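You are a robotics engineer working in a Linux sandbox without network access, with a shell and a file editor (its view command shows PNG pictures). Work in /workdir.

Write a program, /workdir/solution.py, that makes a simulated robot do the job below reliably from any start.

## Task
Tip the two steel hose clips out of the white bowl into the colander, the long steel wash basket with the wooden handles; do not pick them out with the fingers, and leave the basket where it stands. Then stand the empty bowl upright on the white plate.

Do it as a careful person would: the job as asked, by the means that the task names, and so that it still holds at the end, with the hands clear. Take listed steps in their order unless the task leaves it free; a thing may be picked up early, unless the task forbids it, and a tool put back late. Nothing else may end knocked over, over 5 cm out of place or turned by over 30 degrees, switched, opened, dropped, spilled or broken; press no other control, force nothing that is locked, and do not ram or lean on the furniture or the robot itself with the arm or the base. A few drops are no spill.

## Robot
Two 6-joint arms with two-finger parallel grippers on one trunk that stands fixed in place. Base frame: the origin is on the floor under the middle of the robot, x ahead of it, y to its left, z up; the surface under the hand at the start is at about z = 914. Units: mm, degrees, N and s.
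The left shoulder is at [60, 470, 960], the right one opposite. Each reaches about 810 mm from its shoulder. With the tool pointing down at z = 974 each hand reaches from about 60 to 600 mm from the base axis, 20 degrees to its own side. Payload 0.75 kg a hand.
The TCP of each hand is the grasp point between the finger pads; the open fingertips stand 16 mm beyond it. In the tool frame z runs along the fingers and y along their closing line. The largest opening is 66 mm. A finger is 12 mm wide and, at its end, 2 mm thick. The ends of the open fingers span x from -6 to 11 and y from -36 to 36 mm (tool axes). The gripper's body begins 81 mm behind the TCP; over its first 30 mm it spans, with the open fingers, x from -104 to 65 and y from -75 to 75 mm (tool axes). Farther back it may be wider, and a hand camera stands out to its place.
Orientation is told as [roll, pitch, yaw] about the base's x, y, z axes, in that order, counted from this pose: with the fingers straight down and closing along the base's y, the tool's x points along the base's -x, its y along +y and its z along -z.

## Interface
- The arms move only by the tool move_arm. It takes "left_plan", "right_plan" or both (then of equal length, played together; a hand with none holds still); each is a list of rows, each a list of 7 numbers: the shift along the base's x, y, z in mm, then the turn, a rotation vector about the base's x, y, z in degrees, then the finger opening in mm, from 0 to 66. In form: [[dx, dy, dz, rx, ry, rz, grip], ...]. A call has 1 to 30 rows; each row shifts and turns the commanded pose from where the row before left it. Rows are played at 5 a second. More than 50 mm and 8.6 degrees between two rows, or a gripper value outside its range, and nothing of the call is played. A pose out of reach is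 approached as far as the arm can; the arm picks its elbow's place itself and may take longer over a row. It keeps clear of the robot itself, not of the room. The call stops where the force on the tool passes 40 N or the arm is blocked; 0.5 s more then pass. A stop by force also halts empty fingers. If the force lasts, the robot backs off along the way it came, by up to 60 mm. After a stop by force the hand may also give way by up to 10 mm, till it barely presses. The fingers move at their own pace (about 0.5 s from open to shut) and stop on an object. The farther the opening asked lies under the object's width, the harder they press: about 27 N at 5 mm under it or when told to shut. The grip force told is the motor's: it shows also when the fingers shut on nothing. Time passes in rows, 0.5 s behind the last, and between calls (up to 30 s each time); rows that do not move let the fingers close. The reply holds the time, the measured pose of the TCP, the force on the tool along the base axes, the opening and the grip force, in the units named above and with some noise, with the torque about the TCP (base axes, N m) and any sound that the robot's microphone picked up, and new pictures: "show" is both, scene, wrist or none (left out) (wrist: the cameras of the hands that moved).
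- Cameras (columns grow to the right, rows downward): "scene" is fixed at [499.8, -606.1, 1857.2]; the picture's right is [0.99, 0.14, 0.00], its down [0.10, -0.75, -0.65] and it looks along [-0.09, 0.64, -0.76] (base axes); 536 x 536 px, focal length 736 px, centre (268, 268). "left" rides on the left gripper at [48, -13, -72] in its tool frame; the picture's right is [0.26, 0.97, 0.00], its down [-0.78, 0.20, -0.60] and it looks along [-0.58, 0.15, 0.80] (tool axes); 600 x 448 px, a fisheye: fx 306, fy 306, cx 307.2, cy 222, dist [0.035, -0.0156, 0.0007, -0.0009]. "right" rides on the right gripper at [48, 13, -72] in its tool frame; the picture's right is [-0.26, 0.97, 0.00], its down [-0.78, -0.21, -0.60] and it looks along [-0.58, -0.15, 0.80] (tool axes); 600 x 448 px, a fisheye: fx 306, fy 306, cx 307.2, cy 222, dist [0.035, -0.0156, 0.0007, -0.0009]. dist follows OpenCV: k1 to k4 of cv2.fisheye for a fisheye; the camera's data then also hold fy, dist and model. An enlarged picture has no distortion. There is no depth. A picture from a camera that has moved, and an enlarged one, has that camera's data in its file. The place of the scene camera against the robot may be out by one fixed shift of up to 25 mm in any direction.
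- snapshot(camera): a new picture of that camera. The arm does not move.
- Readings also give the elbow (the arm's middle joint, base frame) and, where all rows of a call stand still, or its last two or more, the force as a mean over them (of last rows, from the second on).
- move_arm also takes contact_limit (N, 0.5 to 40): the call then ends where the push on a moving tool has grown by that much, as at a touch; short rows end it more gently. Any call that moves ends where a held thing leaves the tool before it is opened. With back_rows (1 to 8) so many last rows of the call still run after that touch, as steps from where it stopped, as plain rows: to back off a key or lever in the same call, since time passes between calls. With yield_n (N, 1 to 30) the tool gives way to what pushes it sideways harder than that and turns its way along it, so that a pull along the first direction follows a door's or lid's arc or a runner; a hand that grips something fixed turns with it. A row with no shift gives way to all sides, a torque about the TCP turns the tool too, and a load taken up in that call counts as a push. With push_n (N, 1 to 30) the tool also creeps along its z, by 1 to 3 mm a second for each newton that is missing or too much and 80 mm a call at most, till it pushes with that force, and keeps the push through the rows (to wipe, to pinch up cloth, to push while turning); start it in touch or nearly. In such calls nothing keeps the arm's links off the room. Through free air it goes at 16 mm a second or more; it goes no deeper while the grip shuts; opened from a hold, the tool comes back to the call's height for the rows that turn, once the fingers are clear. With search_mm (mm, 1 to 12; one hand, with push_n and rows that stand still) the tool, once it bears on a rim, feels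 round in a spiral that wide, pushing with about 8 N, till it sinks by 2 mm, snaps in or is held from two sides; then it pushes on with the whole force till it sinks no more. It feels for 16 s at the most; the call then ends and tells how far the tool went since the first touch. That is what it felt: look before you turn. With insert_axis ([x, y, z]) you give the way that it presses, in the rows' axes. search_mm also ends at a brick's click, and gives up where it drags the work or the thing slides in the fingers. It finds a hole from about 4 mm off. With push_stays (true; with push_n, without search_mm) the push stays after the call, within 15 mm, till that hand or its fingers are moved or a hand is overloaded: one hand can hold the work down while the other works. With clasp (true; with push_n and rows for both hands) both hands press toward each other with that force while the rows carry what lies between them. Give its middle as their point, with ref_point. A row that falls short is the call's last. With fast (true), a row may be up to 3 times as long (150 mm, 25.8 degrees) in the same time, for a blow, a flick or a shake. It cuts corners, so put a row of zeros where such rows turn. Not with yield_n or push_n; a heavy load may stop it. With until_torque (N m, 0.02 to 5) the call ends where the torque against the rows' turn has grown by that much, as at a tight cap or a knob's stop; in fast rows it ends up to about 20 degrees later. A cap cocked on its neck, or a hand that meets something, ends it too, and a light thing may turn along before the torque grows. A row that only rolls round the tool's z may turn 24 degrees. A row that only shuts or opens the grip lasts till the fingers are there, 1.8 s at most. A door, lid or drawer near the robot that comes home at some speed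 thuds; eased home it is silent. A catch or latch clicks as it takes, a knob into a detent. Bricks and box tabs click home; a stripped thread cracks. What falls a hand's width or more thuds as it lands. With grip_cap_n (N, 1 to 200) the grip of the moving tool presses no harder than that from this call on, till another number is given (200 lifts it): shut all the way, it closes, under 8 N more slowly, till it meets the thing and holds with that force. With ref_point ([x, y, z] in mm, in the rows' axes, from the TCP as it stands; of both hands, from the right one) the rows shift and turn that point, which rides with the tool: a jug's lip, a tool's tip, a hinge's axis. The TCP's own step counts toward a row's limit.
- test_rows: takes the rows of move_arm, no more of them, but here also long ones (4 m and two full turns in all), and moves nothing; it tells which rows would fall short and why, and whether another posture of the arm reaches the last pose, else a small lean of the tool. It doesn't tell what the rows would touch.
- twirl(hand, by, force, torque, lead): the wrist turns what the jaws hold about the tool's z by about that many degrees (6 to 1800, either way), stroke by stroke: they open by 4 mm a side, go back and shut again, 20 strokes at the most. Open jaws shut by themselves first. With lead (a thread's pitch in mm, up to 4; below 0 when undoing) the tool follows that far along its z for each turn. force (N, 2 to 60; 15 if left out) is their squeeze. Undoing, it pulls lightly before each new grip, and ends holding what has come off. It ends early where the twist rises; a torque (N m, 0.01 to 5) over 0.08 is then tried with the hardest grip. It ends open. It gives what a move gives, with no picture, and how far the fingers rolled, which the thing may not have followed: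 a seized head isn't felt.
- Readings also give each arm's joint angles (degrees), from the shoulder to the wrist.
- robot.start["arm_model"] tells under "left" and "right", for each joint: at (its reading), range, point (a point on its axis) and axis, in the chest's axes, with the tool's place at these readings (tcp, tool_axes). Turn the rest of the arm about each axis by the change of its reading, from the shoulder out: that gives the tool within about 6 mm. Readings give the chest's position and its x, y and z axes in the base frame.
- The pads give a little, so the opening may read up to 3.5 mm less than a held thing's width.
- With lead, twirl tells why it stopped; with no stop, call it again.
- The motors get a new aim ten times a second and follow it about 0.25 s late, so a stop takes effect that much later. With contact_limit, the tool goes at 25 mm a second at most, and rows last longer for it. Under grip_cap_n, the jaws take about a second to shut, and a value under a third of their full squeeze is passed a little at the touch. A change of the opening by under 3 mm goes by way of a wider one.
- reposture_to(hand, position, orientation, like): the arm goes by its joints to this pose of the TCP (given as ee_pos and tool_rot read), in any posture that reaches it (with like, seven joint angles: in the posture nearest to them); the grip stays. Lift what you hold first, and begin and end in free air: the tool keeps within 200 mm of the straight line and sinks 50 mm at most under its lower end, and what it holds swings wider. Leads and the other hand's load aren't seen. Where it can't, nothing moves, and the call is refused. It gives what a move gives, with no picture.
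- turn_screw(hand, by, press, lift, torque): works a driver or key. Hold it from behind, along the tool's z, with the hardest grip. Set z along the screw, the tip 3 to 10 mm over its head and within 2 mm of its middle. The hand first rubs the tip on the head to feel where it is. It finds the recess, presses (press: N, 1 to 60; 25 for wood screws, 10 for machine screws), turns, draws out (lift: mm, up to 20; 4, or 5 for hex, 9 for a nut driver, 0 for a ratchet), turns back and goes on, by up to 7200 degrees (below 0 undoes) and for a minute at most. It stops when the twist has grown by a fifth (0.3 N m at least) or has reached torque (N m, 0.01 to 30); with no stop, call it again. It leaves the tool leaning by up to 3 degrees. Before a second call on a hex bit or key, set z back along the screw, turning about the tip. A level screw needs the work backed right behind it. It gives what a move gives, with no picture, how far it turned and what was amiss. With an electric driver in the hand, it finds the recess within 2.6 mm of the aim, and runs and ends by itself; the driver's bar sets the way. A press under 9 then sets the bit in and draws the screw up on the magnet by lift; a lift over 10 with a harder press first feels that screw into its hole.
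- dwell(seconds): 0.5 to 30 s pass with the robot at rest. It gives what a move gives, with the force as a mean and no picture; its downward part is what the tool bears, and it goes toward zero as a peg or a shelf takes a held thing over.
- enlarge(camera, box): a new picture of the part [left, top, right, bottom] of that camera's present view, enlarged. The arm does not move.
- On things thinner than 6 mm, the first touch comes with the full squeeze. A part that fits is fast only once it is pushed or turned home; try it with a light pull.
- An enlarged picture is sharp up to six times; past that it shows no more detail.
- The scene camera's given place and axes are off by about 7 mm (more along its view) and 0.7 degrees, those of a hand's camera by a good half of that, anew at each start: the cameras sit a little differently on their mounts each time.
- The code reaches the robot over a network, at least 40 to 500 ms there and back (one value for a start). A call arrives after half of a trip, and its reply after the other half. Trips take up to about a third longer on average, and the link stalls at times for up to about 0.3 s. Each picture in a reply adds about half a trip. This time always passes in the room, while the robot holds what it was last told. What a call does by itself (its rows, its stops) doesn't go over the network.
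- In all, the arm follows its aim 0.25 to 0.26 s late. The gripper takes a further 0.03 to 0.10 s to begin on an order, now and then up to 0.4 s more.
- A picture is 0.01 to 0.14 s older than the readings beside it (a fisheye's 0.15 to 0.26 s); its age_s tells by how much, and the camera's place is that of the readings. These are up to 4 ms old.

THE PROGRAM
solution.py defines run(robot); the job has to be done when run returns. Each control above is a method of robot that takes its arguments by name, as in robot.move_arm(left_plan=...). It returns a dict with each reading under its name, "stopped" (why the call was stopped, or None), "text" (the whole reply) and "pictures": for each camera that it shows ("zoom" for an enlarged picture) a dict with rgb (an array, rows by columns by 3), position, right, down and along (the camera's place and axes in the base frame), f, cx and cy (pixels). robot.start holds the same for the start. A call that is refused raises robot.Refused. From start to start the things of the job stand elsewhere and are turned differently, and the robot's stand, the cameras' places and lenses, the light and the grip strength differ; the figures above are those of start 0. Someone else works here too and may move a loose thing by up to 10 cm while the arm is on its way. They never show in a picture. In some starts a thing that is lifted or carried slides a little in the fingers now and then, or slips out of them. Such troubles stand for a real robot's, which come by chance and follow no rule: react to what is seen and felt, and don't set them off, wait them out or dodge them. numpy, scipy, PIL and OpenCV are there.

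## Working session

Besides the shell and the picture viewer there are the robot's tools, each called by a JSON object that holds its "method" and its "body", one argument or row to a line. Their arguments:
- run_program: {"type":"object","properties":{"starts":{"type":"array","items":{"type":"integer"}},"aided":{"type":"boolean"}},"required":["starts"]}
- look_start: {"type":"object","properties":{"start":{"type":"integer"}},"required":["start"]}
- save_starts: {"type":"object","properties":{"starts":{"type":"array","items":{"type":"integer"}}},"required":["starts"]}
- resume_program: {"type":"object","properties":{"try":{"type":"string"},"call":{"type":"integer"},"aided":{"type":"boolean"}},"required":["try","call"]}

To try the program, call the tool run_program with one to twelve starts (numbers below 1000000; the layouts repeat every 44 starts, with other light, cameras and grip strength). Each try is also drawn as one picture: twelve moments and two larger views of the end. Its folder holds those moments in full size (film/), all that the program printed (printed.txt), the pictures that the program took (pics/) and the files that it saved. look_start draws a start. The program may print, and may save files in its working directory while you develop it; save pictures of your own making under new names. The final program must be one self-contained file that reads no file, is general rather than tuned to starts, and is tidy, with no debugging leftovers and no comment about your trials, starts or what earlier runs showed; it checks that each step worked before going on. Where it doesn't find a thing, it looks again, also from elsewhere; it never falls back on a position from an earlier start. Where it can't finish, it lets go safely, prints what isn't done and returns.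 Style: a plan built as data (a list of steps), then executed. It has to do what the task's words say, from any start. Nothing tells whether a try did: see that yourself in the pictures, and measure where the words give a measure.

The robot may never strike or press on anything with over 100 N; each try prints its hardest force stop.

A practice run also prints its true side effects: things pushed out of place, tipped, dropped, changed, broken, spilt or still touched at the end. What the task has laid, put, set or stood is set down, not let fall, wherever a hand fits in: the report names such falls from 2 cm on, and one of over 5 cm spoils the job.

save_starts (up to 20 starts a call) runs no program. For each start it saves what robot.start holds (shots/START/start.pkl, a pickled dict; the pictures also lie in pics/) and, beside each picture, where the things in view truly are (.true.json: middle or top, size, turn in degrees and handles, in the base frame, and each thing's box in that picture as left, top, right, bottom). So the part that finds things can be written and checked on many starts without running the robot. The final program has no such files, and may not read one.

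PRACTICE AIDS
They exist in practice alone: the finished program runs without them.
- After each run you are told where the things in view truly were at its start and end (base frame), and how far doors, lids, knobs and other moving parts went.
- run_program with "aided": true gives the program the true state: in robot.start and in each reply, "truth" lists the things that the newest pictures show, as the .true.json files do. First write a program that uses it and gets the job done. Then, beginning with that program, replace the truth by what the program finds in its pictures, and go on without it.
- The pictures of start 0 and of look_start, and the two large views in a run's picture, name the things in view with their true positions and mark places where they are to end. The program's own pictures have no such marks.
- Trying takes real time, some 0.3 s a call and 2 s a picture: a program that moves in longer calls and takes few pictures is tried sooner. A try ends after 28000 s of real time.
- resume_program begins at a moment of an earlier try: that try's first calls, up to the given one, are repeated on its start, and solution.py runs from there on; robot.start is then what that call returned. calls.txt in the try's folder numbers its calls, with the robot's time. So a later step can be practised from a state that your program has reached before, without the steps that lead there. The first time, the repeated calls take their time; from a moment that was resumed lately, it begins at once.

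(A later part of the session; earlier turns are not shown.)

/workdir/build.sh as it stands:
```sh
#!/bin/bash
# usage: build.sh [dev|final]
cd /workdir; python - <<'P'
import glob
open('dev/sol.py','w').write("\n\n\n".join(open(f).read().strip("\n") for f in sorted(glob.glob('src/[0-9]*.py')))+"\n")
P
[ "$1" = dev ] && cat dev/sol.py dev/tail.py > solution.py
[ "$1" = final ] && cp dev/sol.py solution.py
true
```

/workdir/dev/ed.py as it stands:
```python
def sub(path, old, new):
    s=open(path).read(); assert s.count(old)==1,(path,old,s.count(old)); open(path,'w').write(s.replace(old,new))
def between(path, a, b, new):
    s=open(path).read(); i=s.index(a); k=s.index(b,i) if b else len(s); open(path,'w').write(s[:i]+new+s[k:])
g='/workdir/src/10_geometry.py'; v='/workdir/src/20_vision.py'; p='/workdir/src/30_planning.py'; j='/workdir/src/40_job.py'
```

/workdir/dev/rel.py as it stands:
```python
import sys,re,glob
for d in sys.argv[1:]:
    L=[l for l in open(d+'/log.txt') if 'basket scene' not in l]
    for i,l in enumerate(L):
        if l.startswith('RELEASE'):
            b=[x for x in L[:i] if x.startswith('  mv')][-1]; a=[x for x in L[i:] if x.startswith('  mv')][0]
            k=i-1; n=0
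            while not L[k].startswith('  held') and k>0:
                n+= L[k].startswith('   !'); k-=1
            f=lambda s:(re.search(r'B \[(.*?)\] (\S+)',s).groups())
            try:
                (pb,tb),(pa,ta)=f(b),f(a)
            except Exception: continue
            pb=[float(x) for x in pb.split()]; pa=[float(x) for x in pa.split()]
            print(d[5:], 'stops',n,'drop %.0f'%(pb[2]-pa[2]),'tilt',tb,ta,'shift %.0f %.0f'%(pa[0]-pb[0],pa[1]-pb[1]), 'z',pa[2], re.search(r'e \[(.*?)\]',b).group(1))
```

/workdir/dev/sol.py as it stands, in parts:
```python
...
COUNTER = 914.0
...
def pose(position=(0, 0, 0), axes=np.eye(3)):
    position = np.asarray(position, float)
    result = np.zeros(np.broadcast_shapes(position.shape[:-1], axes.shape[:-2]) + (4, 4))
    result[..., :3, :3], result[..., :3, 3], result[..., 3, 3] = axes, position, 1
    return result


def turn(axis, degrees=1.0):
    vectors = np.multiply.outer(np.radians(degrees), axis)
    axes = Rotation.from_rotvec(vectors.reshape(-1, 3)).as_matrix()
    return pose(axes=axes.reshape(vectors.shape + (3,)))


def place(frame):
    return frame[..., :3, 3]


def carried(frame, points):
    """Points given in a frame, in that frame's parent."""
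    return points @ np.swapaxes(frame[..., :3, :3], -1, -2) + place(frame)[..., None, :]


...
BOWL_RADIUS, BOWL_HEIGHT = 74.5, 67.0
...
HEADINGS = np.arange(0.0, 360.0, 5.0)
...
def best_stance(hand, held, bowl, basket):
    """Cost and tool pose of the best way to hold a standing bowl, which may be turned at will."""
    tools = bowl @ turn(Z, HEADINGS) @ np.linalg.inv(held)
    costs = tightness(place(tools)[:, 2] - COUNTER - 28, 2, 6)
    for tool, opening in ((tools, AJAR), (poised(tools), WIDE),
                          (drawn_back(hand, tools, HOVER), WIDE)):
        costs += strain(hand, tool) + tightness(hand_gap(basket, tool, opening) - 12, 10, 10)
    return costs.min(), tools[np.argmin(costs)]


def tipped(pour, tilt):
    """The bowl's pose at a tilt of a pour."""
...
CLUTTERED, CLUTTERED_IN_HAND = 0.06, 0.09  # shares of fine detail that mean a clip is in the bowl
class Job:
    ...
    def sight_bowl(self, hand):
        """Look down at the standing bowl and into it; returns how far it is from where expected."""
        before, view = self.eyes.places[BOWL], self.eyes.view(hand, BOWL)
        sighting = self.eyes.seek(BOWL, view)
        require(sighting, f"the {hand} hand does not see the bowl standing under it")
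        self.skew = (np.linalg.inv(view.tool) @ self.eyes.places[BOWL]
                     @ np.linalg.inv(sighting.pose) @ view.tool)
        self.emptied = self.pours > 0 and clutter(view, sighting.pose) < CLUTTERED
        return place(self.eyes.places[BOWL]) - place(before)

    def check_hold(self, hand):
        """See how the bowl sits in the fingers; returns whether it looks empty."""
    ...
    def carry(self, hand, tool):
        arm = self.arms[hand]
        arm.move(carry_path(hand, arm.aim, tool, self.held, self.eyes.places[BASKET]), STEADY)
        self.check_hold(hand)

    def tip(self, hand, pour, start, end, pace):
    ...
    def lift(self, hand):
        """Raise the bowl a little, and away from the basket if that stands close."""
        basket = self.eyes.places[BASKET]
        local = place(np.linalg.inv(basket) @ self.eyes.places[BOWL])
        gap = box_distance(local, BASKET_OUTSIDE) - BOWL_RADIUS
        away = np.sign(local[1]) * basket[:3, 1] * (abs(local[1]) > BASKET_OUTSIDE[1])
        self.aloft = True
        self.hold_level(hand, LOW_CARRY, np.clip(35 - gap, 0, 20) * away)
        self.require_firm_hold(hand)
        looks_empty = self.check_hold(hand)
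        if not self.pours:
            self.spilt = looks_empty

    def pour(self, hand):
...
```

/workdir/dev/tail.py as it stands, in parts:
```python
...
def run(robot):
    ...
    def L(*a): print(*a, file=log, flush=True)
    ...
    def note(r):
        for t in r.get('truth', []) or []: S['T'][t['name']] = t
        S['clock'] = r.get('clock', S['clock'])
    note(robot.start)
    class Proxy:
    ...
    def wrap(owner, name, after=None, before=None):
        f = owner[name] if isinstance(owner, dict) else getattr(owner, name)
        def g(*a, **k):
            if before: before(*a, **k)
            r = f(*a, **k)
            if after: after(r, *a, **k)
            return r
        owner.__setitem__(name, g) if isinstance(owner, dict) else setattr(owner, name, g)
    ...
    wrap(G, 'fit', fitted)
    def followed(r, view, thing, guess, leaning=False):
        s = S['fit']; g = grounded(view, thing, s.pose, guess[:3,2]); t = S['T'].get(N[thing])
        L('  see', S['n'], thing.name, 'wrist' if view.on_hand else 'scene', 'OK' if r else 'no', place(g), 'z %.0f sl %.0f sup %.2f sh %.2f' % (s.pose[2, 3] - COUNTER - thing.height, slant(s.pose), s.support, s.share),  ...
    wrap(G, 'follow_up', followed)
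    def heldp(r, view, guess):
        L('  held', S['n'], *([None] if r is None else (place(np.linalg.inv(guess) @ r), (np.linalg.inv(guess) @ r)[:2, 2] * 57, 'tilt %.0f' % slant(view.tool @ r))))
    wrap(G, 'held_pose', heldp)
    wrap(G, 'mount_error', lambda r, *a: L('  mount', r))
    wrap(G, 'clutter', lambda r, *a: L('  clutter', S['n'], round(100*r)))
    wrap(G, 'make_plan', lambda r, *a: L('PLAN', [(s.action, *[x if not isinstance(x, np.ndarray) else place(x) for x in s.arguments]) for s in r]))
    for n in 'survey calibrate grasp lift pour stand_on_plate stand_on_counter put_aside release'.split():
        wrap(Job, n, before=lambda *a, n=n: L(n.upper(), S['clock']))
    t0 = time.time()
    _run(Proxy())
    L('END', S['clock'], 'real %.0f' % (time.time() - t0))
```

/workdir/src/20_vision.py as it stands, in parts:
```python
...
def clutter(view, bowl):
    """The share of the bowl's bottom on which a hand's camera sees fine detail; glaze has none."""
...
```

View /tmp/m.png

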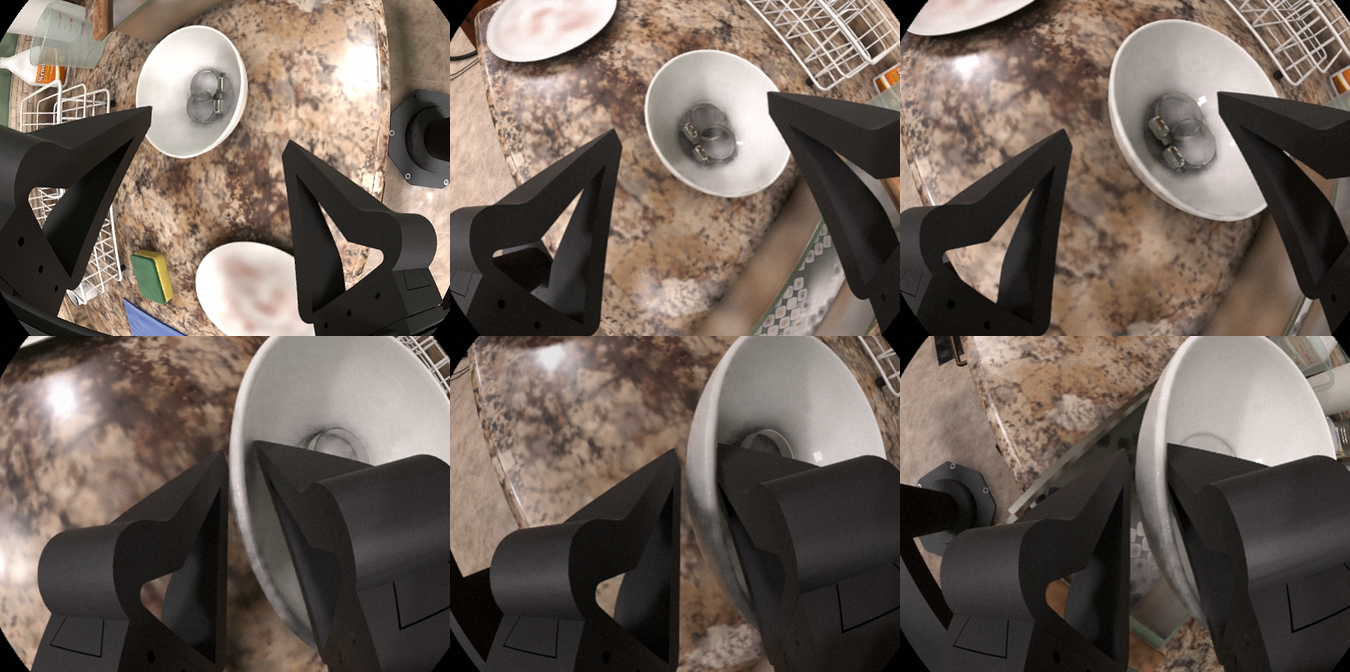

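```bash
cd /workdir && python - <<'E'
import sys; sys.path.insert(0,'dev')
from ed import *
sub(j,'''        self.emptied = self.pours > 0 and clutter(view, sighting.pose) < CLUTTERED
''','''        looks_empty = clutter(view, sighting.pose) < CLUTTERED
        if self.pours:
            self.emptied = looks_empty
        else:
            self.spilt = looks_empty
''')
sub(j,'''        looks_empty = self.check_hold(hand)
        if not self.pours:
            self.spilt = looks_empty
''','''        self.check_hold(hand)
''')
sub(p,'''    """Cost and tool pose of the best way to hold a standing bowl, which may be turned at will."""
    tools = bowl @ turn(Z, HEADINGS) @ np.linalg.inv(held)
''','''    """Cost and tool pose of the best way to hold a standing bowl, which may be turned at will. A
    hand whose readings are low sees the bowl sunk into the counter; that is no obstacle."""
    sunk = max(COUNTER + BOWL_HEIGHT - place(bowl)[2], 0) * Z
    tools = pose(sunk) @ bowl @ turn(Z, HEADINGS) @ np.linalg.inv(held)
''')
sub(p,'''    return costs.min(), tools[np.argmin(costs)]


def tipped''','''    return costs.min(), pose(-sunk) @ tools[np.argmin(costs)]


def tipped''')
E
ls runs/015_start140; cat runs/015_start140/printed.txt | tail -30
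```

```text
calls.txt
film
film.png
log.txt
pics
printed.txt
solution.py
Done.
```

```bash
cd /workdir && python - <<'E'
import json,glob
f=sorted(glob.glob('shots/0/pics/*scene*.true.json'))[0]
d=json.load(open(f)); print([ (t['name'],t.get('centre')) for t in (d if isinstance(d,list) else d['things'])]); print([t for t in (d if isinstance(d,list) else d['things']) if t['name']=='colander'])
E
```

```text
[('cereal bowl', [520.0, 100.0, 948.0]), ('colander', [478.0, -89.0, 963.0]), ('hose clip', [518.0, 87.0, 930.0]), ('hose clip', [522.0, 113.0, 930.0]), ('plate', None), ('side plate', [414.0, 357.0, 924.0]), ('wood screw', [645.0, -550.0, 968.0]), ('sponge', [635.0, 410.0, 930.0]), ('timber cleat', [645.0, -550.0, 933.0])]
[{'name': 'colander', 'centre': [478.0, -89.0, 963.0], 'size': [438.0, 179.0, 99.0], 'yaw': 178.0, 'tilt': 0, 'foot_top_z': [914.0, 1013.0], 'box': [143, 307, 489, 497]}]
```

```bash
cd /workdir && python - <<'E'
import sys; sys.path.insert(0,'dev')
from ed import *
t='/workdir/dev/tail.py'
sub(t,'''        for t in r.get('truth', []) or []: S['T'][t['name']] = t
''','''        for t in r.get('truth', []) or []: S['T'][t['name']] = t
        if r.get('truth'): S['clips'] = [t['centre'] for t in r['truth'] if t['name'] == 'hose clip']
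''')
sub(t,'''    wrap(G, 'mount_error',''','''    def tipped_(r, job, hand, pour, start, end, pace):
        b = S['T'].get('colander'); w = S['T'].get('cereal bowl')
        if b and w:
            B = np.linalg.inv(pose(b['centre']) @ turn(Z, (b['yaw'] + 90) % 180 - 90))
            L('  tip', end, 'bowl', carried(B, np.array([w['centre']]))[0], 'outlet', 100 * (B @ pour.level)[:2, :3] @ np.cross(pour.axis, Z), 'clips', *(carried(B, np.array(S['clips'])) if S.get('clips') else []))
    wrap(Job, 'tip', tipped_)
    wrap(G, 'mount_error',''')
E
./build.sh dev
```

```text
(no output)
```

{"method": "run_program", "body": {
  "starts": [146,147,148,149,150,151,176,177,178,179,187,180],
  "aided": true
}}

```text
start 146: the program ran to its end; ended at 94 s after 50 calls; force stops 0; side effects: none; picture: runs/016_start146/film.png
truly, at the start (base frame, mm): cereal bowl middle [470.0, 100.0, 948.0], turned -90.0 degrees; colander middle [432.0, -156.0, 963.0], turned -10.0 degrees; hose clip middle [468.0, 87.0, 930.0], turned -89.0 degrees; hose clip middle [472.0, 113.0, 930.0], turned -89.0 degrees; plate top [407.0, 342.0, 920.0], turned -80.0 degrees; side plate middle [407.0, 342.0, 924.0], turned -80.0 degrees; wood screw middle [595.0, -550.0, 968.0], slid to 0.0 (shut 0.0, open 24.0); sponge middle [585.0, 410.0, 930.0]; timber cleat middle [595.0, -550.0, 933.0], turned -90.0 degrees; spoon middle [605.0, -365.0, 923.0], turned -2.0 degrees; microfibre cloth middle [610.0, 663.0, 917.0], its own corners [[498.0, 775.0, 917.0], [497.0, 552.0, 917.0], [721.0, 550.0, 918.0], [723.0, 775.0, 918.0]], 100% lying open
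truly, at the end (base frame, mm): cereal bowl middle [401.0, 347.0, 954.0], turned -96.0 degrees; colander middle [432.0, -156.0, 963.0], turned -10.0 degrees; hose clip middle [430.0, -122.0, 923.0], turned -38.0 degrees; hose clip middle [407.0, -109.0, 923.0], turned -38.0 degrees; plate top [407.0, 342.0, 920.0], turned -80.0 degrees; side plate middle [407.0, 342.0, 924.0], turned -80.0 degrees; wood screw middle [595.0, -550.0, 968.0], slid to 0.0 (shut 0.0, open 24.0); sponge middle [585.0, 410.0, 930.0]; timber cleat middle [595.0, -550.0, 933.0], turned -90.0 degrees; spoon middle [605.0, -365.0, 923.0], turned -2.0 degrees; microfibre cloth middle [610.0, 663.0, 917.0], its own corners [[498.0, 775.0, 917.0], [497.0, 552.0, 917.0], [721.0, 550.0, 918.0], [723.0, 775.0, 918.0]], 100% lying open
truly, parts that move: wood screw slides from 0 (shut) to 24 (open) mm: 0 at the start, 0 to 0 on the way, 0 at the end; cloth drawer slides from 0 (shut) to 380 (open) mm: 0 at the start, 0 to 0 on the way, 0 at the end; tool drawer slides from 0 (shut) to 380 (open) mm: 0 at the start, 0 to 0 on the way, 0 at the end
Done.

start 147: the program ran to its end; ended at 92 s after 50 calls; force stops 0; side effects: none; picture: runs/016_start147/film.png
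truly, at the start (base frame, mm): cereal bowl middle [520.0, 150.0, 948.0], turned -90.0 degrees; colander middle [495.0, -113.0, 963.0], turned -7.0 degrees; hose clip middle [518.0, 137.0, 930.0], turned -89.0 degrees; hose clip middle [522.0, 163.0, 930.0], turned -89.0 degrees; plate top [443.0, 411.0, 920.0], turned 74.0 degrees; side plate middle [443.0, 411.0, 924.0], turned 74.0 degrees; wood screw middle [645.0, -500.0, 968.0], slid to 0.0 (shut 0.0, open 24.0); sponge middle [635.0, 460.0, 930.0]; timber cleat middle [645.0, -500.0, 933.0], turned -90.0 degrees
truly, at the end (base frame, mm): cereal bowl middle [437.0, 412.0, 954.0], turned -101.0 degrees; colander middle [495.0, -113.0, 963.0], turned -7.0 degrees; hose clip middle [433.0, -75.0, 923.0], turned 1.0 degrees; hose clip middle [407.0, -80.0, 923.0], turned 1.0 degrees; plate top [443.0, 411.0, 920.0], turned 74.0 degrees; side plate middle [443.0, 411.0, 924.0], turned 74.0 degrees; wood screw middle [645.0, -500.0, 968.0], slid to 0.0 (shut 0.0, open 24.0); sponge middle [635.0, 460.0, 930.0]; timber cleat middle [645.0, -500.0, 933.0], turned -90.0 degrees
truly, parts that move: wood screw slides from 0 (shut) to 24 (open) mm: 0 at the start, 0 to 0 on the way, 0 at the end; cloth drawer slides from 0 (shut) to 380 (open) mm: 0 at the start, 0 to 0 on the way, 0 at the end; tool drawer slides from 0 (shut) to 380 (open) mm: 0 at the start, 0 to 0 on the way, 0 at the end; dishwasher start button slides from 0 (shut) to 3 (open) mm: -0 at the start, -0 to -0 on the way, -0 at the end
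Done.

start 148: the program ran to its end; ended at 115 s after 53 calls; force stops 0; side effects: none; picture: runs/016_start148/film.png
truly, at the start (base frame, mm): cereal bowl middle [470.0, 150.0, 948.0], turned -90.0 degrees; colander middle [428.0, -97.0, 963.0], turned -2.0 degrees; hose clip middle [468.0, 137.0, 930.0], turned -89.0 degrees; hose clip middle [472.0, 163.0, 930.0], turned -89.0 degrees; plate top [389.0, 402.0, 920.0], turned 133.0 degrees; side plate middle [389.0, 402.0, 924.0], turned 133.0 degrees; wood screw middle [595.0, -500.0, 968.0], slid to 0.0 (shut 0.0, open 24.0); sponge middle [585.0, 460.0, 930.0]; timber cleat middle [595.0, -500.0, 933.0], turned -90.0 degrees; cross screwdriver middle [545.0, -750.0, 929.0], turned -86.0 degrees; spoon middle [605.0, -315.0, 923.0], turned -2.0 degrees
truly, at the end (base frame, mm): cereal bowl middle [388.0, 407.0, 954.0], turned -89.0 degrees; colander middle [428.0, -97.0, 963.0], turned -2.0 degrees; hose clip middle [429.0, -95.0, 923.0], turned -14.0 degrees; hose clip middle [403.0, -93.0, 923.0], turned -14.0 degrees; plate top [389.0, 402.0, 920.0], turned 133.0 degrees; side plate middle [389.0, 402.0, 924.0], turned 133.0 degrees; wood screw middle [595.0, -500.0, 968.0], slid to 0.0 (shut 0.0, open 24.0); sponge middle [585.0, 460.0, 930.0]; timber cleat middle [595.0, -500.0, 933.0], turned -90.0 degrees; cross screwdriver middle [545.0, -750.0, 929.0], turned -86.0 degrees; spoon middle [605.0, -315.0, 923.0], turned -2.0 degrees
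truly, parts that move: wood screw slides from 0 (shut) to 24 (open) mm: 0 at the start, 0 to 0 on the way, 0 at the end; cloth drawer slides from 0 (shut) to 380 (open) mm: 0 at the start, 0 to 0 on the way, 0 at the end; tool drawer slides from 0 (shut) to 380 (open) mm: 0 at the start, 0 to 0 on the way, 0 at the end; dishwasher start button slides from 0 (shut) to 3 (open) mm: -0 at the start, -0 to -0 on the way, -0 at the end
Done.

start 149: the program ran to its end; ended at 151 s after 74 calls; force stops 0; side effects: none; picture: runs/016_start149/film.png
truly, at the start (base frame, mm): cereal bowl middle [520.0, 0.0, 948.0], turned -90.0 degrees; colander middle [520.0, -180.0, 963.0], turned 0.0 degrees; hose clip middle [518.0, -13.0, 930.0], turned -89.0 degrees; hose clip middle [522.0, 13.0, 930.0], turned -89.0 degrees; plate top [408.0, 225.0, 920.0], turned -156.0 degrees; side plate middle [408.0, 225.0, 924.0], turned -156.0 degrees; wood screw middle [645.0, -650.0, 968.0], slid to 0.0 (shut 0.0, open 24.0); sponge middle [635.0, 310.0, 930.0]; microfibre cloth middle [660.0, 563.0, 917.0], its own corners [[548.0, 675.0, 917.0], [547.0, 452.0, 917.0], [771.0, 450.0, 918.0], [773.0, 675.0, 918.0]], 100% lying open; timber cleat middle [645.0, -650.0, 933.0], turned -90.0 degrees
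truly, at the end (base frame, mm): cereal bowl middle [407.0, 232.0, 954.0], turned -92.0 degrees; colander middle [520.0, -180.0, 963.0], turned 0.0 degrees; hose clip middle [436.0, -182.0, 923.0], turned -111.0 degrees; hose clip middle [442.0, -156.0, 923.0], turned -111.0 degrees; plate top [408.0, 225.0, 920.0], turned -156.0 degrees; side plate middle [408.0, 225.0, 924.0], turned -156.0 degrees; sponge middle [635.0, 310.0, 930.0]; wood screw middle [645.0, -650.0, 968.0], slid to 0.0 (shut 0.0, open 24.0); microfibre cloth middle [660.0, 563.0, 917.0], its own corners [[548.0, 675.0, 917.0], [547.0, 452.0, 917.0], [771.0, 450.0, 918.0], [773.0, 675.0, 918.0]], 100% lying open
truly, parts that move: wood screw slides from 0 (shut) to 24 (open) mm: 0 at the start, 0 to 0 on the way, 0 at the end; cloth drawer slides from 0 (shut) to 380 (open) mm: 0 at the start, 0 to 0 on the way, 0 at the end; tool drawer slides from 0 (shut) to 380 (open) mm: 0 at the start, 0 to 0 on the way, 0 at the end; dishwasher start button slides from 0 (shut) to 3 (open) mm: -0 at the start, -0 to -0 on the way, -0 at the end
Done.

start 150: the program ran to its end; ended at 89 s after 51 calls; force stops 0; side effects: none; picture: runs/016_start150/film.png
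truly, at the start (base frame, mm): cereal bowl middle [470.0, 100.0, 948.0], turned -90.0 degrees; colander middle [470.0, -80.0, 963.0], turned 0.0 degrees; hose clip middle [468.0, 87.0, 930.0], turned -89.0 degrees; hose clip middle [472.0, 113.0, 930.0], turned -89.0 degrees; plate top [411.0, 339.0, 920.0], turned 85.0 degrees; side plate middle [411.0, 339.0, 924.0], turned 85.0 degrees; wood screw middle [595.0, -550.0, 968.0], slid to 0.0 (shut 0.0, open 24.0); sponge middle [585.0, 410.0, 930.0]; timber cleat middle [595.0, -550.0, 933.0], turned -90.0 degrees; spoon middle [605.0, -365.0, 923.0], turned -2.0 degrees; microfibre cloth middle [610.0, 663.0, 917.0], its own corners [[498.0, 775.0, 917.0], [497.0, 552.0, 917.0], [721.0, 550.0, 918.0], [723.0, 775.0, 918.0]], 100% lying open
truly, at the end (base frame, mm): cereal bowl middle [407.0, 338.0, 954.0], turned -109.0 degrees; colander middle [470.0, -80.0, 963.0], turned 0.0 degrees; hose clip middle [439.0, -87.0, 923.0], turned -6.0 degrees; hose clip middle [412.0, -88.0, 923.0], turned -6.0 degrees; plate top [411.0, 339.0, 920.0], turned 85.0 degrees; side plate middle [411.0, 339.0, 924.0], turned 85.0 degrees; wood screw middle [595.0, -550.0, 968.0], slid to 0.0 (shut 0.0, open 24.0); sponge middle [585.0, 410.0, 930.0]; timber cleat middle [595.0, -550.0, 933.0], turned -90.0 degrees; spoon middle [605.0, -365.0, 923.0], turned -2.0 degrees; microfibre cloth middle [610.0, 663.0, 917.0], its own corners [[498.0, 775.0, 917.0], [497.0, 552.0, 917.0], [721.0, 550.0, 918.0], [723.0, 775.0, 918.0]], 100% lying open
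truly, parts that move: wood screw slides from 0 (shut) to 24 (open) mm: 0 at the start, 0 to 0 on the way, 0 at the end; cloth drawer slides from 0 (shut) to 380 (open) mm: 0 at the start, 0 to 0 on the way, 0 at the end; tool drawer slides from 0 (shut) to 380 (open) mm: 0 at the start, 0 to 0 on the way, 0 at the end
Done.

start 151: the program ran to its end; ended at 95 s after 53 calls; force stops 0; side effects: none; picture: runs/016_start151/film.png
truly, at the start (base frame, mm): cereal bowl middle [470.0, 150.0, 948.0], turned -90.0 degrees; colander middle [459.0, -33.0, 963.0], turned -179.0 degrees; hose clip middle [468.0, 137.0, 930.0], turned -89.0 degrees; hose clip middle [472.0, 163.0, 930.0], turned -89.0 degrees; plate top [336.0, 376.0, 920.0], turned 91.0 degrees; side plate middle [336.0, 376.0, 924.0], turned 91.0 degrees; wood screw middle [595.0, -500.0, 968.0], slid to 0.0 (shut 0.0, open 24.0); sponge middle [585.0, 460.0, 930.0]; timber cleat middle [595.0, -500.0, 933.0], turned -90.0 degrees; cross screwdriver middle [545.0, -750.0, 929.0], turned -86.0 degrees; spoon middle [605.0, -315.0, 923.0], turned -2.0 degrees
truly, at the end (base frame, mm): cereal bowl middle [334.0, 376.0, 954.0], turned -119.0 degrees; colander middle [459.0, -33.0, 963.0], turned -179.0 degrees; hose clip middle [425.0, -24.0, 923.0], turned -4.0 degrees; hose clip middle [398.0, -26.0, 923.0], turned -4.0 degrees; plate top [336.0, 376.0, 920.0], turned 91.0 degrees; side plate middle [336.0, 376.0, 924.0], turned 91.0 degrees; wood screw middle [595.0, -500.0, 968.0], slid to 0.0 (shut 0.0, open 24.0); sponge middle [585.0, 460.0, 930.0]; timber cleat middle [595.0, -500.0, 933.0], turned -90.0 degrees; cross screwdriver middle [545.0, -750.0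, 929.0], turned -86.0 degrees; spoon middle [605.0, -315.0, 923.0], turned -2.0 degrees
truly, parts that move: wood screw slides from 0 (shut) to 24 (open) mm: 0 at the start, 0 to 0 on the way, 0 at the end; cloth drawer slides from 0 (shut) to 380 (open) mm: 0 at the start, 0 to 0 on the way, 0 at the end; tool drawer slides from 0 (shut) to 380 (open) mm: 0 at the start, 0 to 0 on the way, 0 at the end; dishwasher start button slides from 0 (shut) to 3 (open) mm: -0 at the start, -0 to -0 on the way, -0 at the end
Done.

start 176: the program ran to its end; ended at 148 s after 80 calls; force stops 0; side effects: none; picture: runs/016_start176/film.png
truly, at the start (base frame, mm): cereal bowl middle [520.0, 100.0, 948.0], turned -90.0 degrees; colander middle [478.0, -89.0, 963.0], turned 178.0 degrees; hose clip middle [518.0, 87.0, 930.0], turned -89.0 degrees; hose clip middle [522.0, 113.0, 930.0], turned -89.0 degrees; plate top [414.0, 357.0, 920.0], turned 166.0 degrees; side plate middle [414.0, 357.0, 924.0], turned 166.0 degrees; wood screw middle [645.0, -550.0, 968.0], slid to 0.0 (shut 0.0, open 24.0); sponge middle [635.0, 410.0, 930.0]; timber cleat middle [645.0, -550.0, 933.0], turned -90.0 degrees
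truly, at the end (base frame, mm): cereal bowl middle [411.0, 357.0, 954.0], turned -125.0 degrees; colander middle [478.0, -89.0, 963.0], turned 178.0 degrees; hose clip middle [417.0, -84.0, 923.0], turned 9.0 degrees; hose clip middle [392.0, -92.0, 923.0], turned 9.0 degrees; plate top [414.0, 357.0, 920.0], turned 166.0 degrees; side plate middle [414.0, 357.0, 924.0], turned 166.0 degrees; wood screw middle [645.0, -550.0, 968.0], slid to 0.0 (shut 0.0, open 24.0); sponge middle [635.0, 410.0, 930.0]; timber cleat middle [645.0, -550.0, 933.0], turned -90.0 degrees
truly, parts that move: wood screw slides from 0 (shut) to 24 (open) mm: 0 at the start, 0 to 0 on the way, 0 at the end; cloth drawer slides from 0 (shut) to 380 (open) mm: 0 at the start, 0 to 0 on the way, 0 at the end; tool drawer slides from 0 (shut) to 380 (open) mm: 0 at the start, 0 to 0 on the way, 0 at the end; dishwasher start button slides from 0 (shut) to 3 (open) mm: -0 at the start, -0 to -0 on the way, -0 at the end
Setback: the fingers have no firm hold on the bowl.
Done.

start 177: the program ran to its end; ended at 123 s after 74 calls; force stops 0; side effects: none; picture: runs/016_start177/film.png
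truly, at the start (base frame, mm): cereal bowl middle [620.0, 0.0, 948.0], turned -90.0 degrees; colander middle [594.0, -239.0, 963.0], turned -163.0 degrees; hose clip middle [618.0, -13.0, 930.0], turned -89.0 degrees; hose clip middle [622.0, 13.0, 930.0], turned -89.0 degrees; plate top [531.0, 274.0, 920.0], turned -101.0 degrees; side plate middle [531.0, 274.0, 924.0], turned -101.0 degrees
truly, at the end (base frame, mm): cereal bowl middle [528.0, 274.0, 954.0], turned -52.0 degrees; colander middle [594.0, -239.0, 963.0], turned -163.0 degrees; hose clip middle [512.0, -297.0, 923.0], turned -143.0 degrees; hose clip middle [531.0, -277.0, 923.0], turned -143.0 degrees; plate top [531.0, 274.0, 920.0], turned -101.0 degrees; side plate middle [531.0, 274.0, 924.0], turned -101.0 degrees
truly, parts that move: cloth drawer slides from 0 (shut) to 380 (open) mm: 0 at the start, 0 to 0 on the way, 0 at the end; tool drawer slides from 0 (shut) to 380 (open) mm: 0 at the start, 0 to 0 on the way, 0 at the end; dishwasher start button slides from 0 (shut) to 3 (open) mm: -0 at the start, -0 to -0 on the way, -0 at the end
Done.

start 178: the program ran to its end; ended at 97 s after 50 calls; force stops 0; side effects: none; picture: runs/016_start178/film.png
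truly, at the start (base frame, mm): cereal bowl middle [520.0, 100.0, 948.0], turned -90.0 degrees; colander middle [520.0, -80.0, 963.0], turned 0.0 degrees; hose clip middle [518.0, 87.0, 930.0], turned -89.0 degrees; hose clip middle [522.0, 113.0, 930.0], turned -89.0 degrees; plate top [383.0, 347.0, 920.0], turned -4.0 degrees; side plate middle [383.0, 347.0, 924.0], turned -4.0 degrees; wood screw middle [645.0, -550.0, 968.0], slid to 0.0 (shut 0.0, open 24.0); sponge middle [635.0, 410.0, 930.0]; timber cleat middle [645.0, -550.0, 933.0], turned -90.0 degrees
truly, at the end (base frame, mm): cereal bowl middle [378.0, 353.0, 954.0], turned -109.0 degrees; colander middle [520.0, -80.0, 963.0], turned 0.0 degrees; hose clip middle [494.0, -80.0, 923.0], turned 1.0 degrees; hose clip middle [467.0, -85.0, 923.0], turned 1.0 degrees; plate top [383.0, 347.0, 920.0], turned -4.0 degrees; side plate middle [383.0, 347.0, 924.0], turned -4.0 degrees; wood screw middle [645.0, -550.0, 968.0], slid to 0.0 (shut 0.0, open 24.0); sponge middle [635.0, 410.0, 930.0]; timber cleat middle [645.0, -550.0, 933.0], turned -90.0 degrees
truly, parts that move: wood screw slides from 0 (shut) to 24 (open) mm: 0 at the start, 0 to 0 on the way, 0 at the end; cloth drawer slides from 0 (shut) to 380 (open) mm: 0 at the start, 0 to 0 on the way, 0 at the end; tool drawer slides from 0 (shut) to 380 (open) mm: 0 at the start, 0 to 0 on the way, 0 at the end; dishwasher start button slides from 0 (shut) to 3 (open) mm: -0 at the start, -0 to -0 on the way, -0 at the end
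Done.

start 179: the program ran to its end; ended at 89 s after 51 calls; force stops 0; side effects: none; picture: runs/016_start179/film.png
truly, at the start (base frame, mm): cereal bowl middle [470.0, 150.0, 948.0], turned -90.0 degrees; colander middle [471.0, -76.0, 963.0], turned 179.0 degrees; hose clip middle [468.0, 137.0, 930.0], turned -89.0 degrees; hose clip middle [472.0, 163.0, 930.0], turned -89.0 degrees; plate top [393.0, 392.0, 920.0], turned 164.0 degrees; side plate middle [393.0, 392.0, 924.0], turned 164.0 degrees; wood screw middle [595.0, -500.0, 968.0], slid to 0.0 (shut 0.0, open 24.0); sponge middle [585.0, 460.0, 930.0]; timber cleat middle [595.0, -500.0, 933.0], turned -90.0 degrees; cross screwdriver middle [545.0, -750.0, 929.0], turned -86.0 degrees; spoon middle [605.0, -315.0, 923.0], turned -2.0 degrees
truly, at the end (base frame, mm): cereal bowl middle [388.0, 396.0, 954.0], turned -109.0 degrees; colander middle [471.0, -76.0, 963.0], turned 179.0 degrees; hose clip middle [420.0, -79.0, 923.0], turned 4.0 degrees; hose clip middle [394.0, -85.0, 923.0], turned 4.0 degrees; plate top [393.0, 392.0, 920.0], turned 164.0 degrees; side plate middle [393.0, 392.0, 924.0], turned 164.0 degrees; wood screw middle [595.0, -500.0, 968.0], slid to 0.0 (shut 0.0, open 24.0); sponge middle [585.0, 460.0, 930.0]; timber cleat middle [595.0, -500.0, 933.0], turned -90.0 degrees; cross screwdriver middle [545.0, -750.0, 929.0], turned -86.0 degrees; spoon middle [605.0, -315.0, 923.0], turned -2.0 degrees
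truly, parts that move: wood screw slides from 0 (shut) to 24 (open) mm: 0 at the start, 0 to 0 on the way, 0 at the end; cloth drawer slides from 0 (shut) to 380 (open) mm: 0 at the start, 0 to 0 on the way, 0 at the end; tool drawer slides from 0 (shut) to 380 (open) mm: 0 at the start, 0 to 0 on the way, 0 at the end; dishwasher start button slides from 0 (shut) to 3 (open) mm: -0 at the start, -0 to -0 on the way, -0 at the end
Done.

start 187: the program ran to its end; ended at 149 s after 82 calls; force stops 0; side effects: none; picture: runs/016_start187/film.png
truly, at the start (base frame, mm): cereal bowl middle [520.0, 0.0, 948.0], turned -90.0 degrees; colander middle [490.0, -288.0, 963.0], turned 4.0 degrees; hose clip middle [518.0, -13.0, 930.0], turned -89.0 degrees; hose clip middle [522.0, 13.0, 930.0], turned -89.0 degrees; plate top [390.0, 241.0, 920.0], turned -6.0 degrees; side plate middle [390.0, 241.0, 924.0], turned -6.0 degrees; wood screw middle [645.0, -650.0, 968.0], slid to 0.0 (shut 0.0, open 24.0); sponge middle [635.0, 310.0, 930.0]; microfibre cloth middle [660.0, 563.0, 917.0], its own corners [[548.0, 675.0, 917.0], [547.0, 452.0, 917.0], [771.0, 450.0, 918.0], [773.0, 675.0, 918.0]], 100% lying open; timber cleat middle [645.0, -650.0, 933.0], turned -90.0 degrees
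truly, at the end (base frame, mm): cereal bowl middle [402.0, 235.0, 954.0], turned -85.0 degrees; colander middle [490.0, -288.0, 963.0], turned 4.0 degrees; hose clip middle [460.0, -315.0, 923.0], turned -149.0 degrees; hose clip middle [481.0, -298.0, 923.0], turned -149.0 degrees; plate top [390.0, 241.0, 920.0], turned -6.0 degrees; side plate middle [390.0, 241.0, 924.0], turned -6.0 degrees; sponge middle [635.0, 310.0, 930.0]; wood screw middle [645.0, -650.0, 968.0], slid to 0.0 (shut 0.0, open 24.0); microfibre cloth middle [660.0, 563.0, 917.0], its own corners [[548.0, 675.0, 917.0], [547.0, 452.0, 917.0], [771.0, 450.0, 918.0], [773.0, 675.0, 918.0]], 100% lying open; dishwasher start button middle [479.0, 525.0, 746.0], slid to -0.0 (shut 0.0, open 3.0)
truly, parts that move: wood screw slides from 0 (shut) to 24 (open) mm: 0 at the start, 0 to 0 on the way, 0 at the end; cloth drawer slides from 0 (shut) to 380 (open) mm: 0 at the start, 0 to 0 on the way, 0 at the end; tool drawer slides from 0 (shut) to 380 (open) mm: 0 at the start, 0 to 0 on the way, 0 at the end; dishwasher start button slides from 0 (shut) to 3 (open) mm: -0 at the start, -0 to -0 on the way, -0 at the end
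Done.

start 180: the program ran to its end; ended at 108 s after 51 calls; force stops 0; side effects: none; picture: runs/016_start180/film.png
truly, at the start (base frame, mm): cereal bowl middle [470.0, 150.0, 948.0], turned -90.0 degrees; colander middle [470.0, -30.0, 963.0], turned 0.0 degrees; hose clip middle [468.0, 137.0, 930.0], turned -89.0 degrees; hose clip middle [472.0, 163.0, 930.0], turned -89.0 degrees; plate top [394.0, 414.0, 920.0], turned -97.0 degrees; side plate middle [394.0, 414.0, 924.0], turned -97.0 degrees; wood screw middle [595.0, -500.0, 968.0], slid to 0.0 (shut 0.0, open 24.0); sponge middle [585.0, 460.0, 930.0]; timber cleat middle [595.0, -500.0, 933.0], turned -90.0 degrees; cross screwdriver middle [545.0, -750.0, 929.0], turned -86.0 degrees; spoon middle [605.0, -315.0, 923.0], turned -2.0 degrees
truly, at the end (base frame, mm): cereal bowl middle [396.0, 418.0, 954.0], turned -95.0 degrees; colander middle [470.0, -30.0, 963.0], turned 0.0 degrees; hose clip middle [457.0, -8.0, 923.0], turned -43.0 degrees; hose clip middle [434.0, 6.0, 923.0], turned -43.0 degrees; plate top [394.0, 414.0, 920.0], turned -97.0 degrees; side plate middle [394.0, 414.0, 924.0], turned -97.0 degrees; wood screw middle [595.0, -500.0, 968.0], slid to 0.0 (shut 0.0, open 24.0); sponge middle [585.0, 460.0, 930.0]; timber cleat middle [595.0, -500.0, 933.0], turned -90.0 degrees; cross screwdriver middle [545.0, -750.0, 929.0], turned -86.0 degrees; spoon middle [605.0, -315.0, 923.0], turned -2.0 degrees
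truly, parts that move: wood screw slides from 0 (shut) to 24 (open) mm: 0 at the start, 0 to 0 on the way, 0 at the end; cloth drawer slides from 0 (shut) to 380 (open) mm: 0 at the start, 0 to 0 on the way, 0 at the end; tool drawer slides from 0 (shut) to 380 (open) mm: 0 at the start, 0 to 0 on the way, 0 at the end
Done.
```

```bash
cd /workdir && for d in runs/016_*; do echo "$d: $(grep -E "clutter" $d/log.txt | awk '{printf "%s ", $3}')"; grep "  tip 1" $d/log.txt; done; python dev/rel.py runs/016_*; grep -v "basket scene" runs/016_start176/log.txt | cut -c1-150 | sed -n 8,70p
```

```text
runs/016_start146: 20 24 33 38 39 22 45 0 0 0 0 0 
  tip 105.0 bowl [-119.   -3.  152.] outlet [87. 50.] clips [ -8.  33. -40.] [-33.  42. -40.]
runs/016_start147: 28 24 34 36 40 41 15 0 0 0 0 0 
  tip 105.0 bowl [-126.    2.  140.] outlet [85. 53.] clips [-66.  30. -40.] [-91.  22. -40.]
runs/016_start148: 23 27 39 42 32 40 42 0 0 0 0 0 0 
  tip 105.0 bowl [-123.   -2.  145.] outlet [96. 29.] clips [  1.   2. -40.] [-25.   3. -40.]
  tip 111.44076106011886 bowl [-119.   -3.  147.] outlet [96. 29.] clips [  1.   2. -40.] [-25.   3. -40.]
runs/016_start149: 34 27 33 43 33 40 12 2 0 0 0 0 0 0 0 0 0 0 
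  tip 105.0 bowl [-141.   49.  135.] outlet [ 64. -77.] clips [-84.  -2. -40.] [-78.  24. -40.]
runs/016_start150: 23 24 31 53 40 39 14 0 0 0 0 0 
  tip 105.0 bowl [-119.   -2.  146.] outlet [91. 42.] clips [-31.  -7. -40.] [-58.  -8. -40.]
runs/016_start151: 26 24 36 34 45 37 7 0 0 0 0 0 
  tip 105.0 bowl [-114.   -5.  144.] outlet [87. 48.] clips [-34.  10. -40.] [-61.   8. -40.]
runs/016_start176: 32 29 40 45 53 31 30 41 50 45 44 62 0 0 0 0 0 
  tip 105.0 bowl [-134.  -19.  135.] outlet [89. 45.] clips [-61.   3. -40.] [-86.  -6. -40.]
runs/016_start177: 28 33 39 14 8 6 27 0 0 0 0 0 0 0 0 0 0 0 
  tip 105.0 bowl [-105.   34.  181.] outlet [ 39. -92.] clips [-95. -31. -40.] [-71. -18. -40.]
runs/016_start178: 22 27 34 37 37 37 12 0 0 0 0 0 
  tip 105.0 bowl [-130.  -13.  137.] outlet [87. 50.] clips [-26.   0. -40.] [-53.  -5. -40.]
runs/016_start179: 25 24 35 44 49 36 20 0 0 0 0 0 
  tip 105.0 bowl [-134.  -16.  137.] outlet [90. 44.] clips [-51.  -4. -40.] [-77. -10. -40.]
runs/016_start180: 26 28 35 48 50 46 8 0 0 0 0 0 
  tip 105.0 bowl [-142.  -10.  136.] outlet [94. 34.] clips [-13.  22. -40.] [-36.  36. -40.]
runs/016_start187: 32 37 47 39 47 50 10 0 0 0 0 0 0 0 0 0 0 0 
  tip 105.0 bowl [-46.  41. 151.] outlet [ 44. -90.] clips [-32. -25. -40.] [-10.  -9. -40.]
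016_start146 stops 1 drop 1 tilt 1 0 shift 0 0 z 954.0  0.  1. 29.
016_start147 stops 1 drop 1 tilt 1 0 shift -1 1 z 954.0  0.  0. 24.
016_start148 stops 1 drop 2 tilt 2 0 shift 1 0 z 954.0 -0.  0. 29.
016_start149 stops 1 drop 2 tilt 3 0 shift 1 -1 z 948.0  2. -2. 36.
016_start149 stops 1 drop 0 tilt 0 0 shift 0 1 z 954.0  0.  0. 32.
016_start150 stops 2 drop 1 tilt 2 0 shift 1 0 z 954.0 -0.  1. 38.
016_start151 stops 1 drop 0 tilt 0 0 shift 0 0 z 954.0  0.  1. 36.
016_start176 stops 1 drop 0 tilt 0 0 shift 0 0 z 948.0  0.  1. 37.
016_start176 stops 1 drop 1 tilt 1 0 shift 0 0 z 954.0  1.  0. 37.
016_start177 stops 1 drop 2 tilt 4 0 shift 1 2 z 948.0 -1.  0. 26.
016_start177 stops 1 drop 0 tilt 0 0 shift 0 0 z 954.0 -0. -0. 37.
016_start178 stops 1 drop 1 tilt 2 0 shift -1 -1 z 954.0  1.  0. 28.
016_start179 stops 1 drop 1 tilt 2 0 shift 0 -1 z 954.0  0. -0. 34.
016_start180 stops 2 drop 1 tilt 1 0 shift 0 -1 z 954.0  1.  2. 40.
016_start187 stops 3 drop 10 tilt 2 0 shift 1 0 z 948.0 -3. -1. 41.
016_start187 stops 6 drop 2 tilt 4 0 shift 1 -1 z 954.0 -1. -1. 32.
  clutter 5 32
  see 7 bowl scene OK [523. 106. 981.] z -9 sl 0 sup 0.95 sh 1.00 True err [3. 6.]
PLAN [('grasp', 'left', 25), ('lift', 'left'), ('pour', 'left'), ('stand_on_plate', 'left'), ('release', 'left'), ('sight_bowl', 'left'), ('park', 'le
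GRASP 16.2
  mv 8 l [ 445.  171. 1092.] e [-2. -0. -3.] q [481. -26.  60. -80.] F 15 op 66.0 B [520. 100. 948.] 0
  see 9 bowl wrist OK [521. 105. 981.] z -2 sl 2 sup 0.94 sh 0.88 True err [1. 5.]
  clutter 9 29
  see 11 bowl scene OK [520. 103. 981.] z 12 sl 0 sup 0.94 sh 1.00 True err [0. 3.]
  mv 13 l [ 452.  145. 1027.] e [-1. -0.  2.] q [459. -27.  48. -83.] F 8 op 66.0 B [520. 100. 948.] 0
  see 14 bowl wrist OK [522. 104. 982.] z -3 sl 3 sup 0.94 sh 0.79 True err [2. 4.]
  clutter 14 40
  mv 15 l [450. 151. 990.] e [-1. -0.  0.] q [437. -32.  42. -77.] F 7 op 66.0 B [520. 100. 948.] 0
  mv 17 l [461. 129. 948.] e [-2.  4. -7.] q [443. -34.  37. -75.] F 16 op 45.9 B [520. 100. 948.] 0
  mv 19 l [462. 128. 949.] e [-0.  3. -6.] q [443. -34.  37. -74.] F 9 op 10.6 B [520. 105. 952.] 7
  held 20 [ 3. -5. 11.] [ 5. -4.] tilt 7
  clutter 20 45
LIFT 35.0
  mv 21 l [ 461.  131. 1008.] e [  1.   2. -23.] q [495. -20.  58. -92.] F 11 op 17.5 B [512. 109. 962.] 25
PRINT Setback: the fingers have no firm hold on the bowl.
PUT_ASIDE 38.1
  mv 22 l [ 462.  131. 1035.] e [  2.   1. -31.] q [511. -19.  64. -94.] F 14 op 17.5 B [512. 107. 989.] 25
STAND_ON_COUNTER 39.6
  mv 23 l [ 461.  116. 1044.] e [  1.   1. -27.] q [ 516.  -13.   62. -107.] F 14 op 15.5 B [ 518.   96. 1006.] 18
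  held 24 [ -9.  -0. -19.] [-12.  -6.] tilt 23
  clutter 24 53
  mv 25 l [470. 149. 970.] e [  1.   1. -14.] q [444. -44.  43. -42.] F 8 op 15.5 B [519. 101. 950.] 1
   ! 26 stopped in row 4 (left hand): the force on the tool changed by as much as was asked; the commanded pose now lies on the row's line, as far alo
  mv 26 l [470. 149. 967.] e [ 0.  1. 37.] q [441. -45.  43. -40.] F 1 op 15.5 B [520. 101. 948.] 0
RELEASE 47.8
  mv 27 l [470. 149. 967.] e [0. 0. 0.] q [441. -45.  43. -40.] F 0 op 46.5 B [520. 101. 948.] 0
  mv 28 l [464. 176. 992.] e [ 3. -2. -7.] q [437. -44.  48. -41.] F 17 op 46.5 B [520. 101. 948.] 0
  mv 29 l [ 460.  192. 1093.] e [  5.  -2. -13.] q [481. -36.  63. -54.] F 10 op 66.0 B [520. 101. 948.] 0
  mv 30 l [ 306.  470. 1159.] e [6. 0. 1.] q [473.  -2. 111.   1.] F 9 op 66.0 B [520. 101. 948.] 0
SURVEY 56.5
  see 32 bowl scene OK [520. 105. 981.] z 0 sl 0 sup 0.95 sh 1.00 True err [0. 4.]
  see 33 plate scene OK [414. 360. 933.] z 2 sl 0 sup 0.93 sh 1.00 True err [0. 3.]
CALIBRATE 56.5
  mv 34 l [ 431.  151. 1099.] e [-1.  1.  3.] q [ 470.  -11.   52. -106.] F 13 op 66.0 B [520. 101. 948.] 0
  see 35 bowl wrist OK [519. 107. 976.] z -6 sl 2 sup 0.95 sh 0.89 True err [-1.  6.]
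  clutter 35 31
  see 37 bowl scene OK [520. 105. 981.] z 0 sl 0 sup 0.95 sh 1.00 True err [0. 4.]
PLAN [('grasp', 'left', 25), ('lift', 'left'), ('pour', 'left'), ('stand_on_plate', 'left'), ('release', 'left'), ('sight_bowl', 'left'), ('park', 'le
GRASP 69.4
  mv 38 l [ 445.  172. 1097.] e [-0. -1.  5.] q [479. -26.  59. -79.] F 12 op 66.0 B [520. 101. 948.] 0
  see 39 bowl wrist OK [519. 104. 979.] z -3 sl 2 sup 0.94 sh 0.89 True err [-1.  3.]
  clutter 39 30
  see 41 bowl scene OK [521. 105. 981.] z -5 sl 0 sup 0.95 sh 1.00 True err [1. 4.]
  mv 43 l [ 456.  152. 1033.] e [ 2.  1. 10.] q [460. -31.  49. -74.] F 8 op 66.0 B [520. 101. 948.] 0
  see 44 bowl wrist OK [520. 104. 980.] z -2 sl 2 sup 0.92 sh 0.81 True err [-0.  3.]
  clutter 44 41
  mv 45 l [451. 156. 989.] e [-2. -2.  1.] q [439. -36.  45. -68.] F 7 op 66.0 B [520. 101. 948.] 0
  mv 47 l [461. 134. 946.] e [-2.  4. -7.] q [443. -37.  39. -66.] F 15 op 45.9 B [520. 101. 948.] 0
  mv 49 l [463. 133. 949.] e [ 0.  2. -4.] q [445. -37.  39. -66.] F 13 op 10.6 B [519. 106. 952.] 7
  held 50 [ 3. -5. 10.] [ 5. -4.] tilt 7
  clutter 50 50
LIFT 87.7
  mv 51 l [ 462.  137. 1003.] e [  1.   3. -29.] q [494. -22.  59. -84.] F 14 op 9.6 B [518. 112. 992.] 7
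  held 52 [ 1. -8.  5.] [ 1. -7.] tilt 10
  clutter 52 45
POUR 91.0
  mv 53 l [ 324.  -54. 1089.] e [  2.   1. -14.] q [ 558.   -8.   65. -111.] F 30 op 9.6 B [ 374.  -91. 1088.] 4
  held 54 [ 1. -8.  6.] [ 0. -8.] tilt 5
  clutter 54 44
```

```bash
cd /workdir && grep -h "Setback\|Not done" runs/*/printed.txt | sort | uniq -c | sort -rn | cut -c1-160 | head -30; grep -l "moved\|no longer" runs/*/printed.txt; ls runs | wc -l; awk 'length>100{print FILENAME": "FNR": "length}' src/*.py
```

```text
     10 Setback: the bowl cannot be found standing on the counter.
      8 Setback: the arms find no way between bowl, basket and plate.
      6 Setback: rehearsed drop.
      5 Not done: the clips are not tipped into the basket; the bowl does not stand on the plate.
      4 Setback: the right hand cannot hold the bowl upright at that place.
      3 Setback: the left hand cannot hold the bowl upright at that place.
      3 Setback: the fingers have no firm hold on the bowl.
      3 Setback: something is still in the bowl
      2 Setback: the right arm did not arrive: stopped in row 8 (right hand): the force on the tool changed by as much as was asked; the commanded pose now lies
      2 Setback: the right arm did not arrive: stopped in row 7 (right hand): the force on the tool changed by as much as was asked; the commanded pose now lies
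      2 Setback: the right arm did not arrive: stopped in row 6 (right hand): the force on the tool changed by as much as was asked; the commanded pose now lies
      2 Setback: the bowl slipped out of the fingers.
      2 Setback: the bowl has moved
      2 Not done
      1 Setback: the right hand does not see the bowl standing under it.
      1 Setback: the right arm did not arrive: stopped in row 9 (right hand): the force on the tool changed by as much as was asked; the commanded pose now lies
      1 Setback: the right arm did not arrive: stopped in row 2 (right hand): the force on the tool changed by as much as was asked; the commanded pose now lies
      1 Setback: the plate is no longer where it was.
      1 Setback: the bowl slipped out of the fingers
      1 Setback: the basket's place is not certain.
      1 Setback: something seems to be left in the bowl.
      1 Not done: the clips are not tipped into the basket.
runs/009_start11/printed.txt
runs/012_start99/printed.txt
78
src/20_vision.py: 206: 101
src/30_planning.py: 29: 102
src/30_planning.py: 195: 101
src/40_job.py: 76: 101
src/40_job.py: 309: 102
src/40_job.py: 392: 101
src/40_job.py: 440: 102
```

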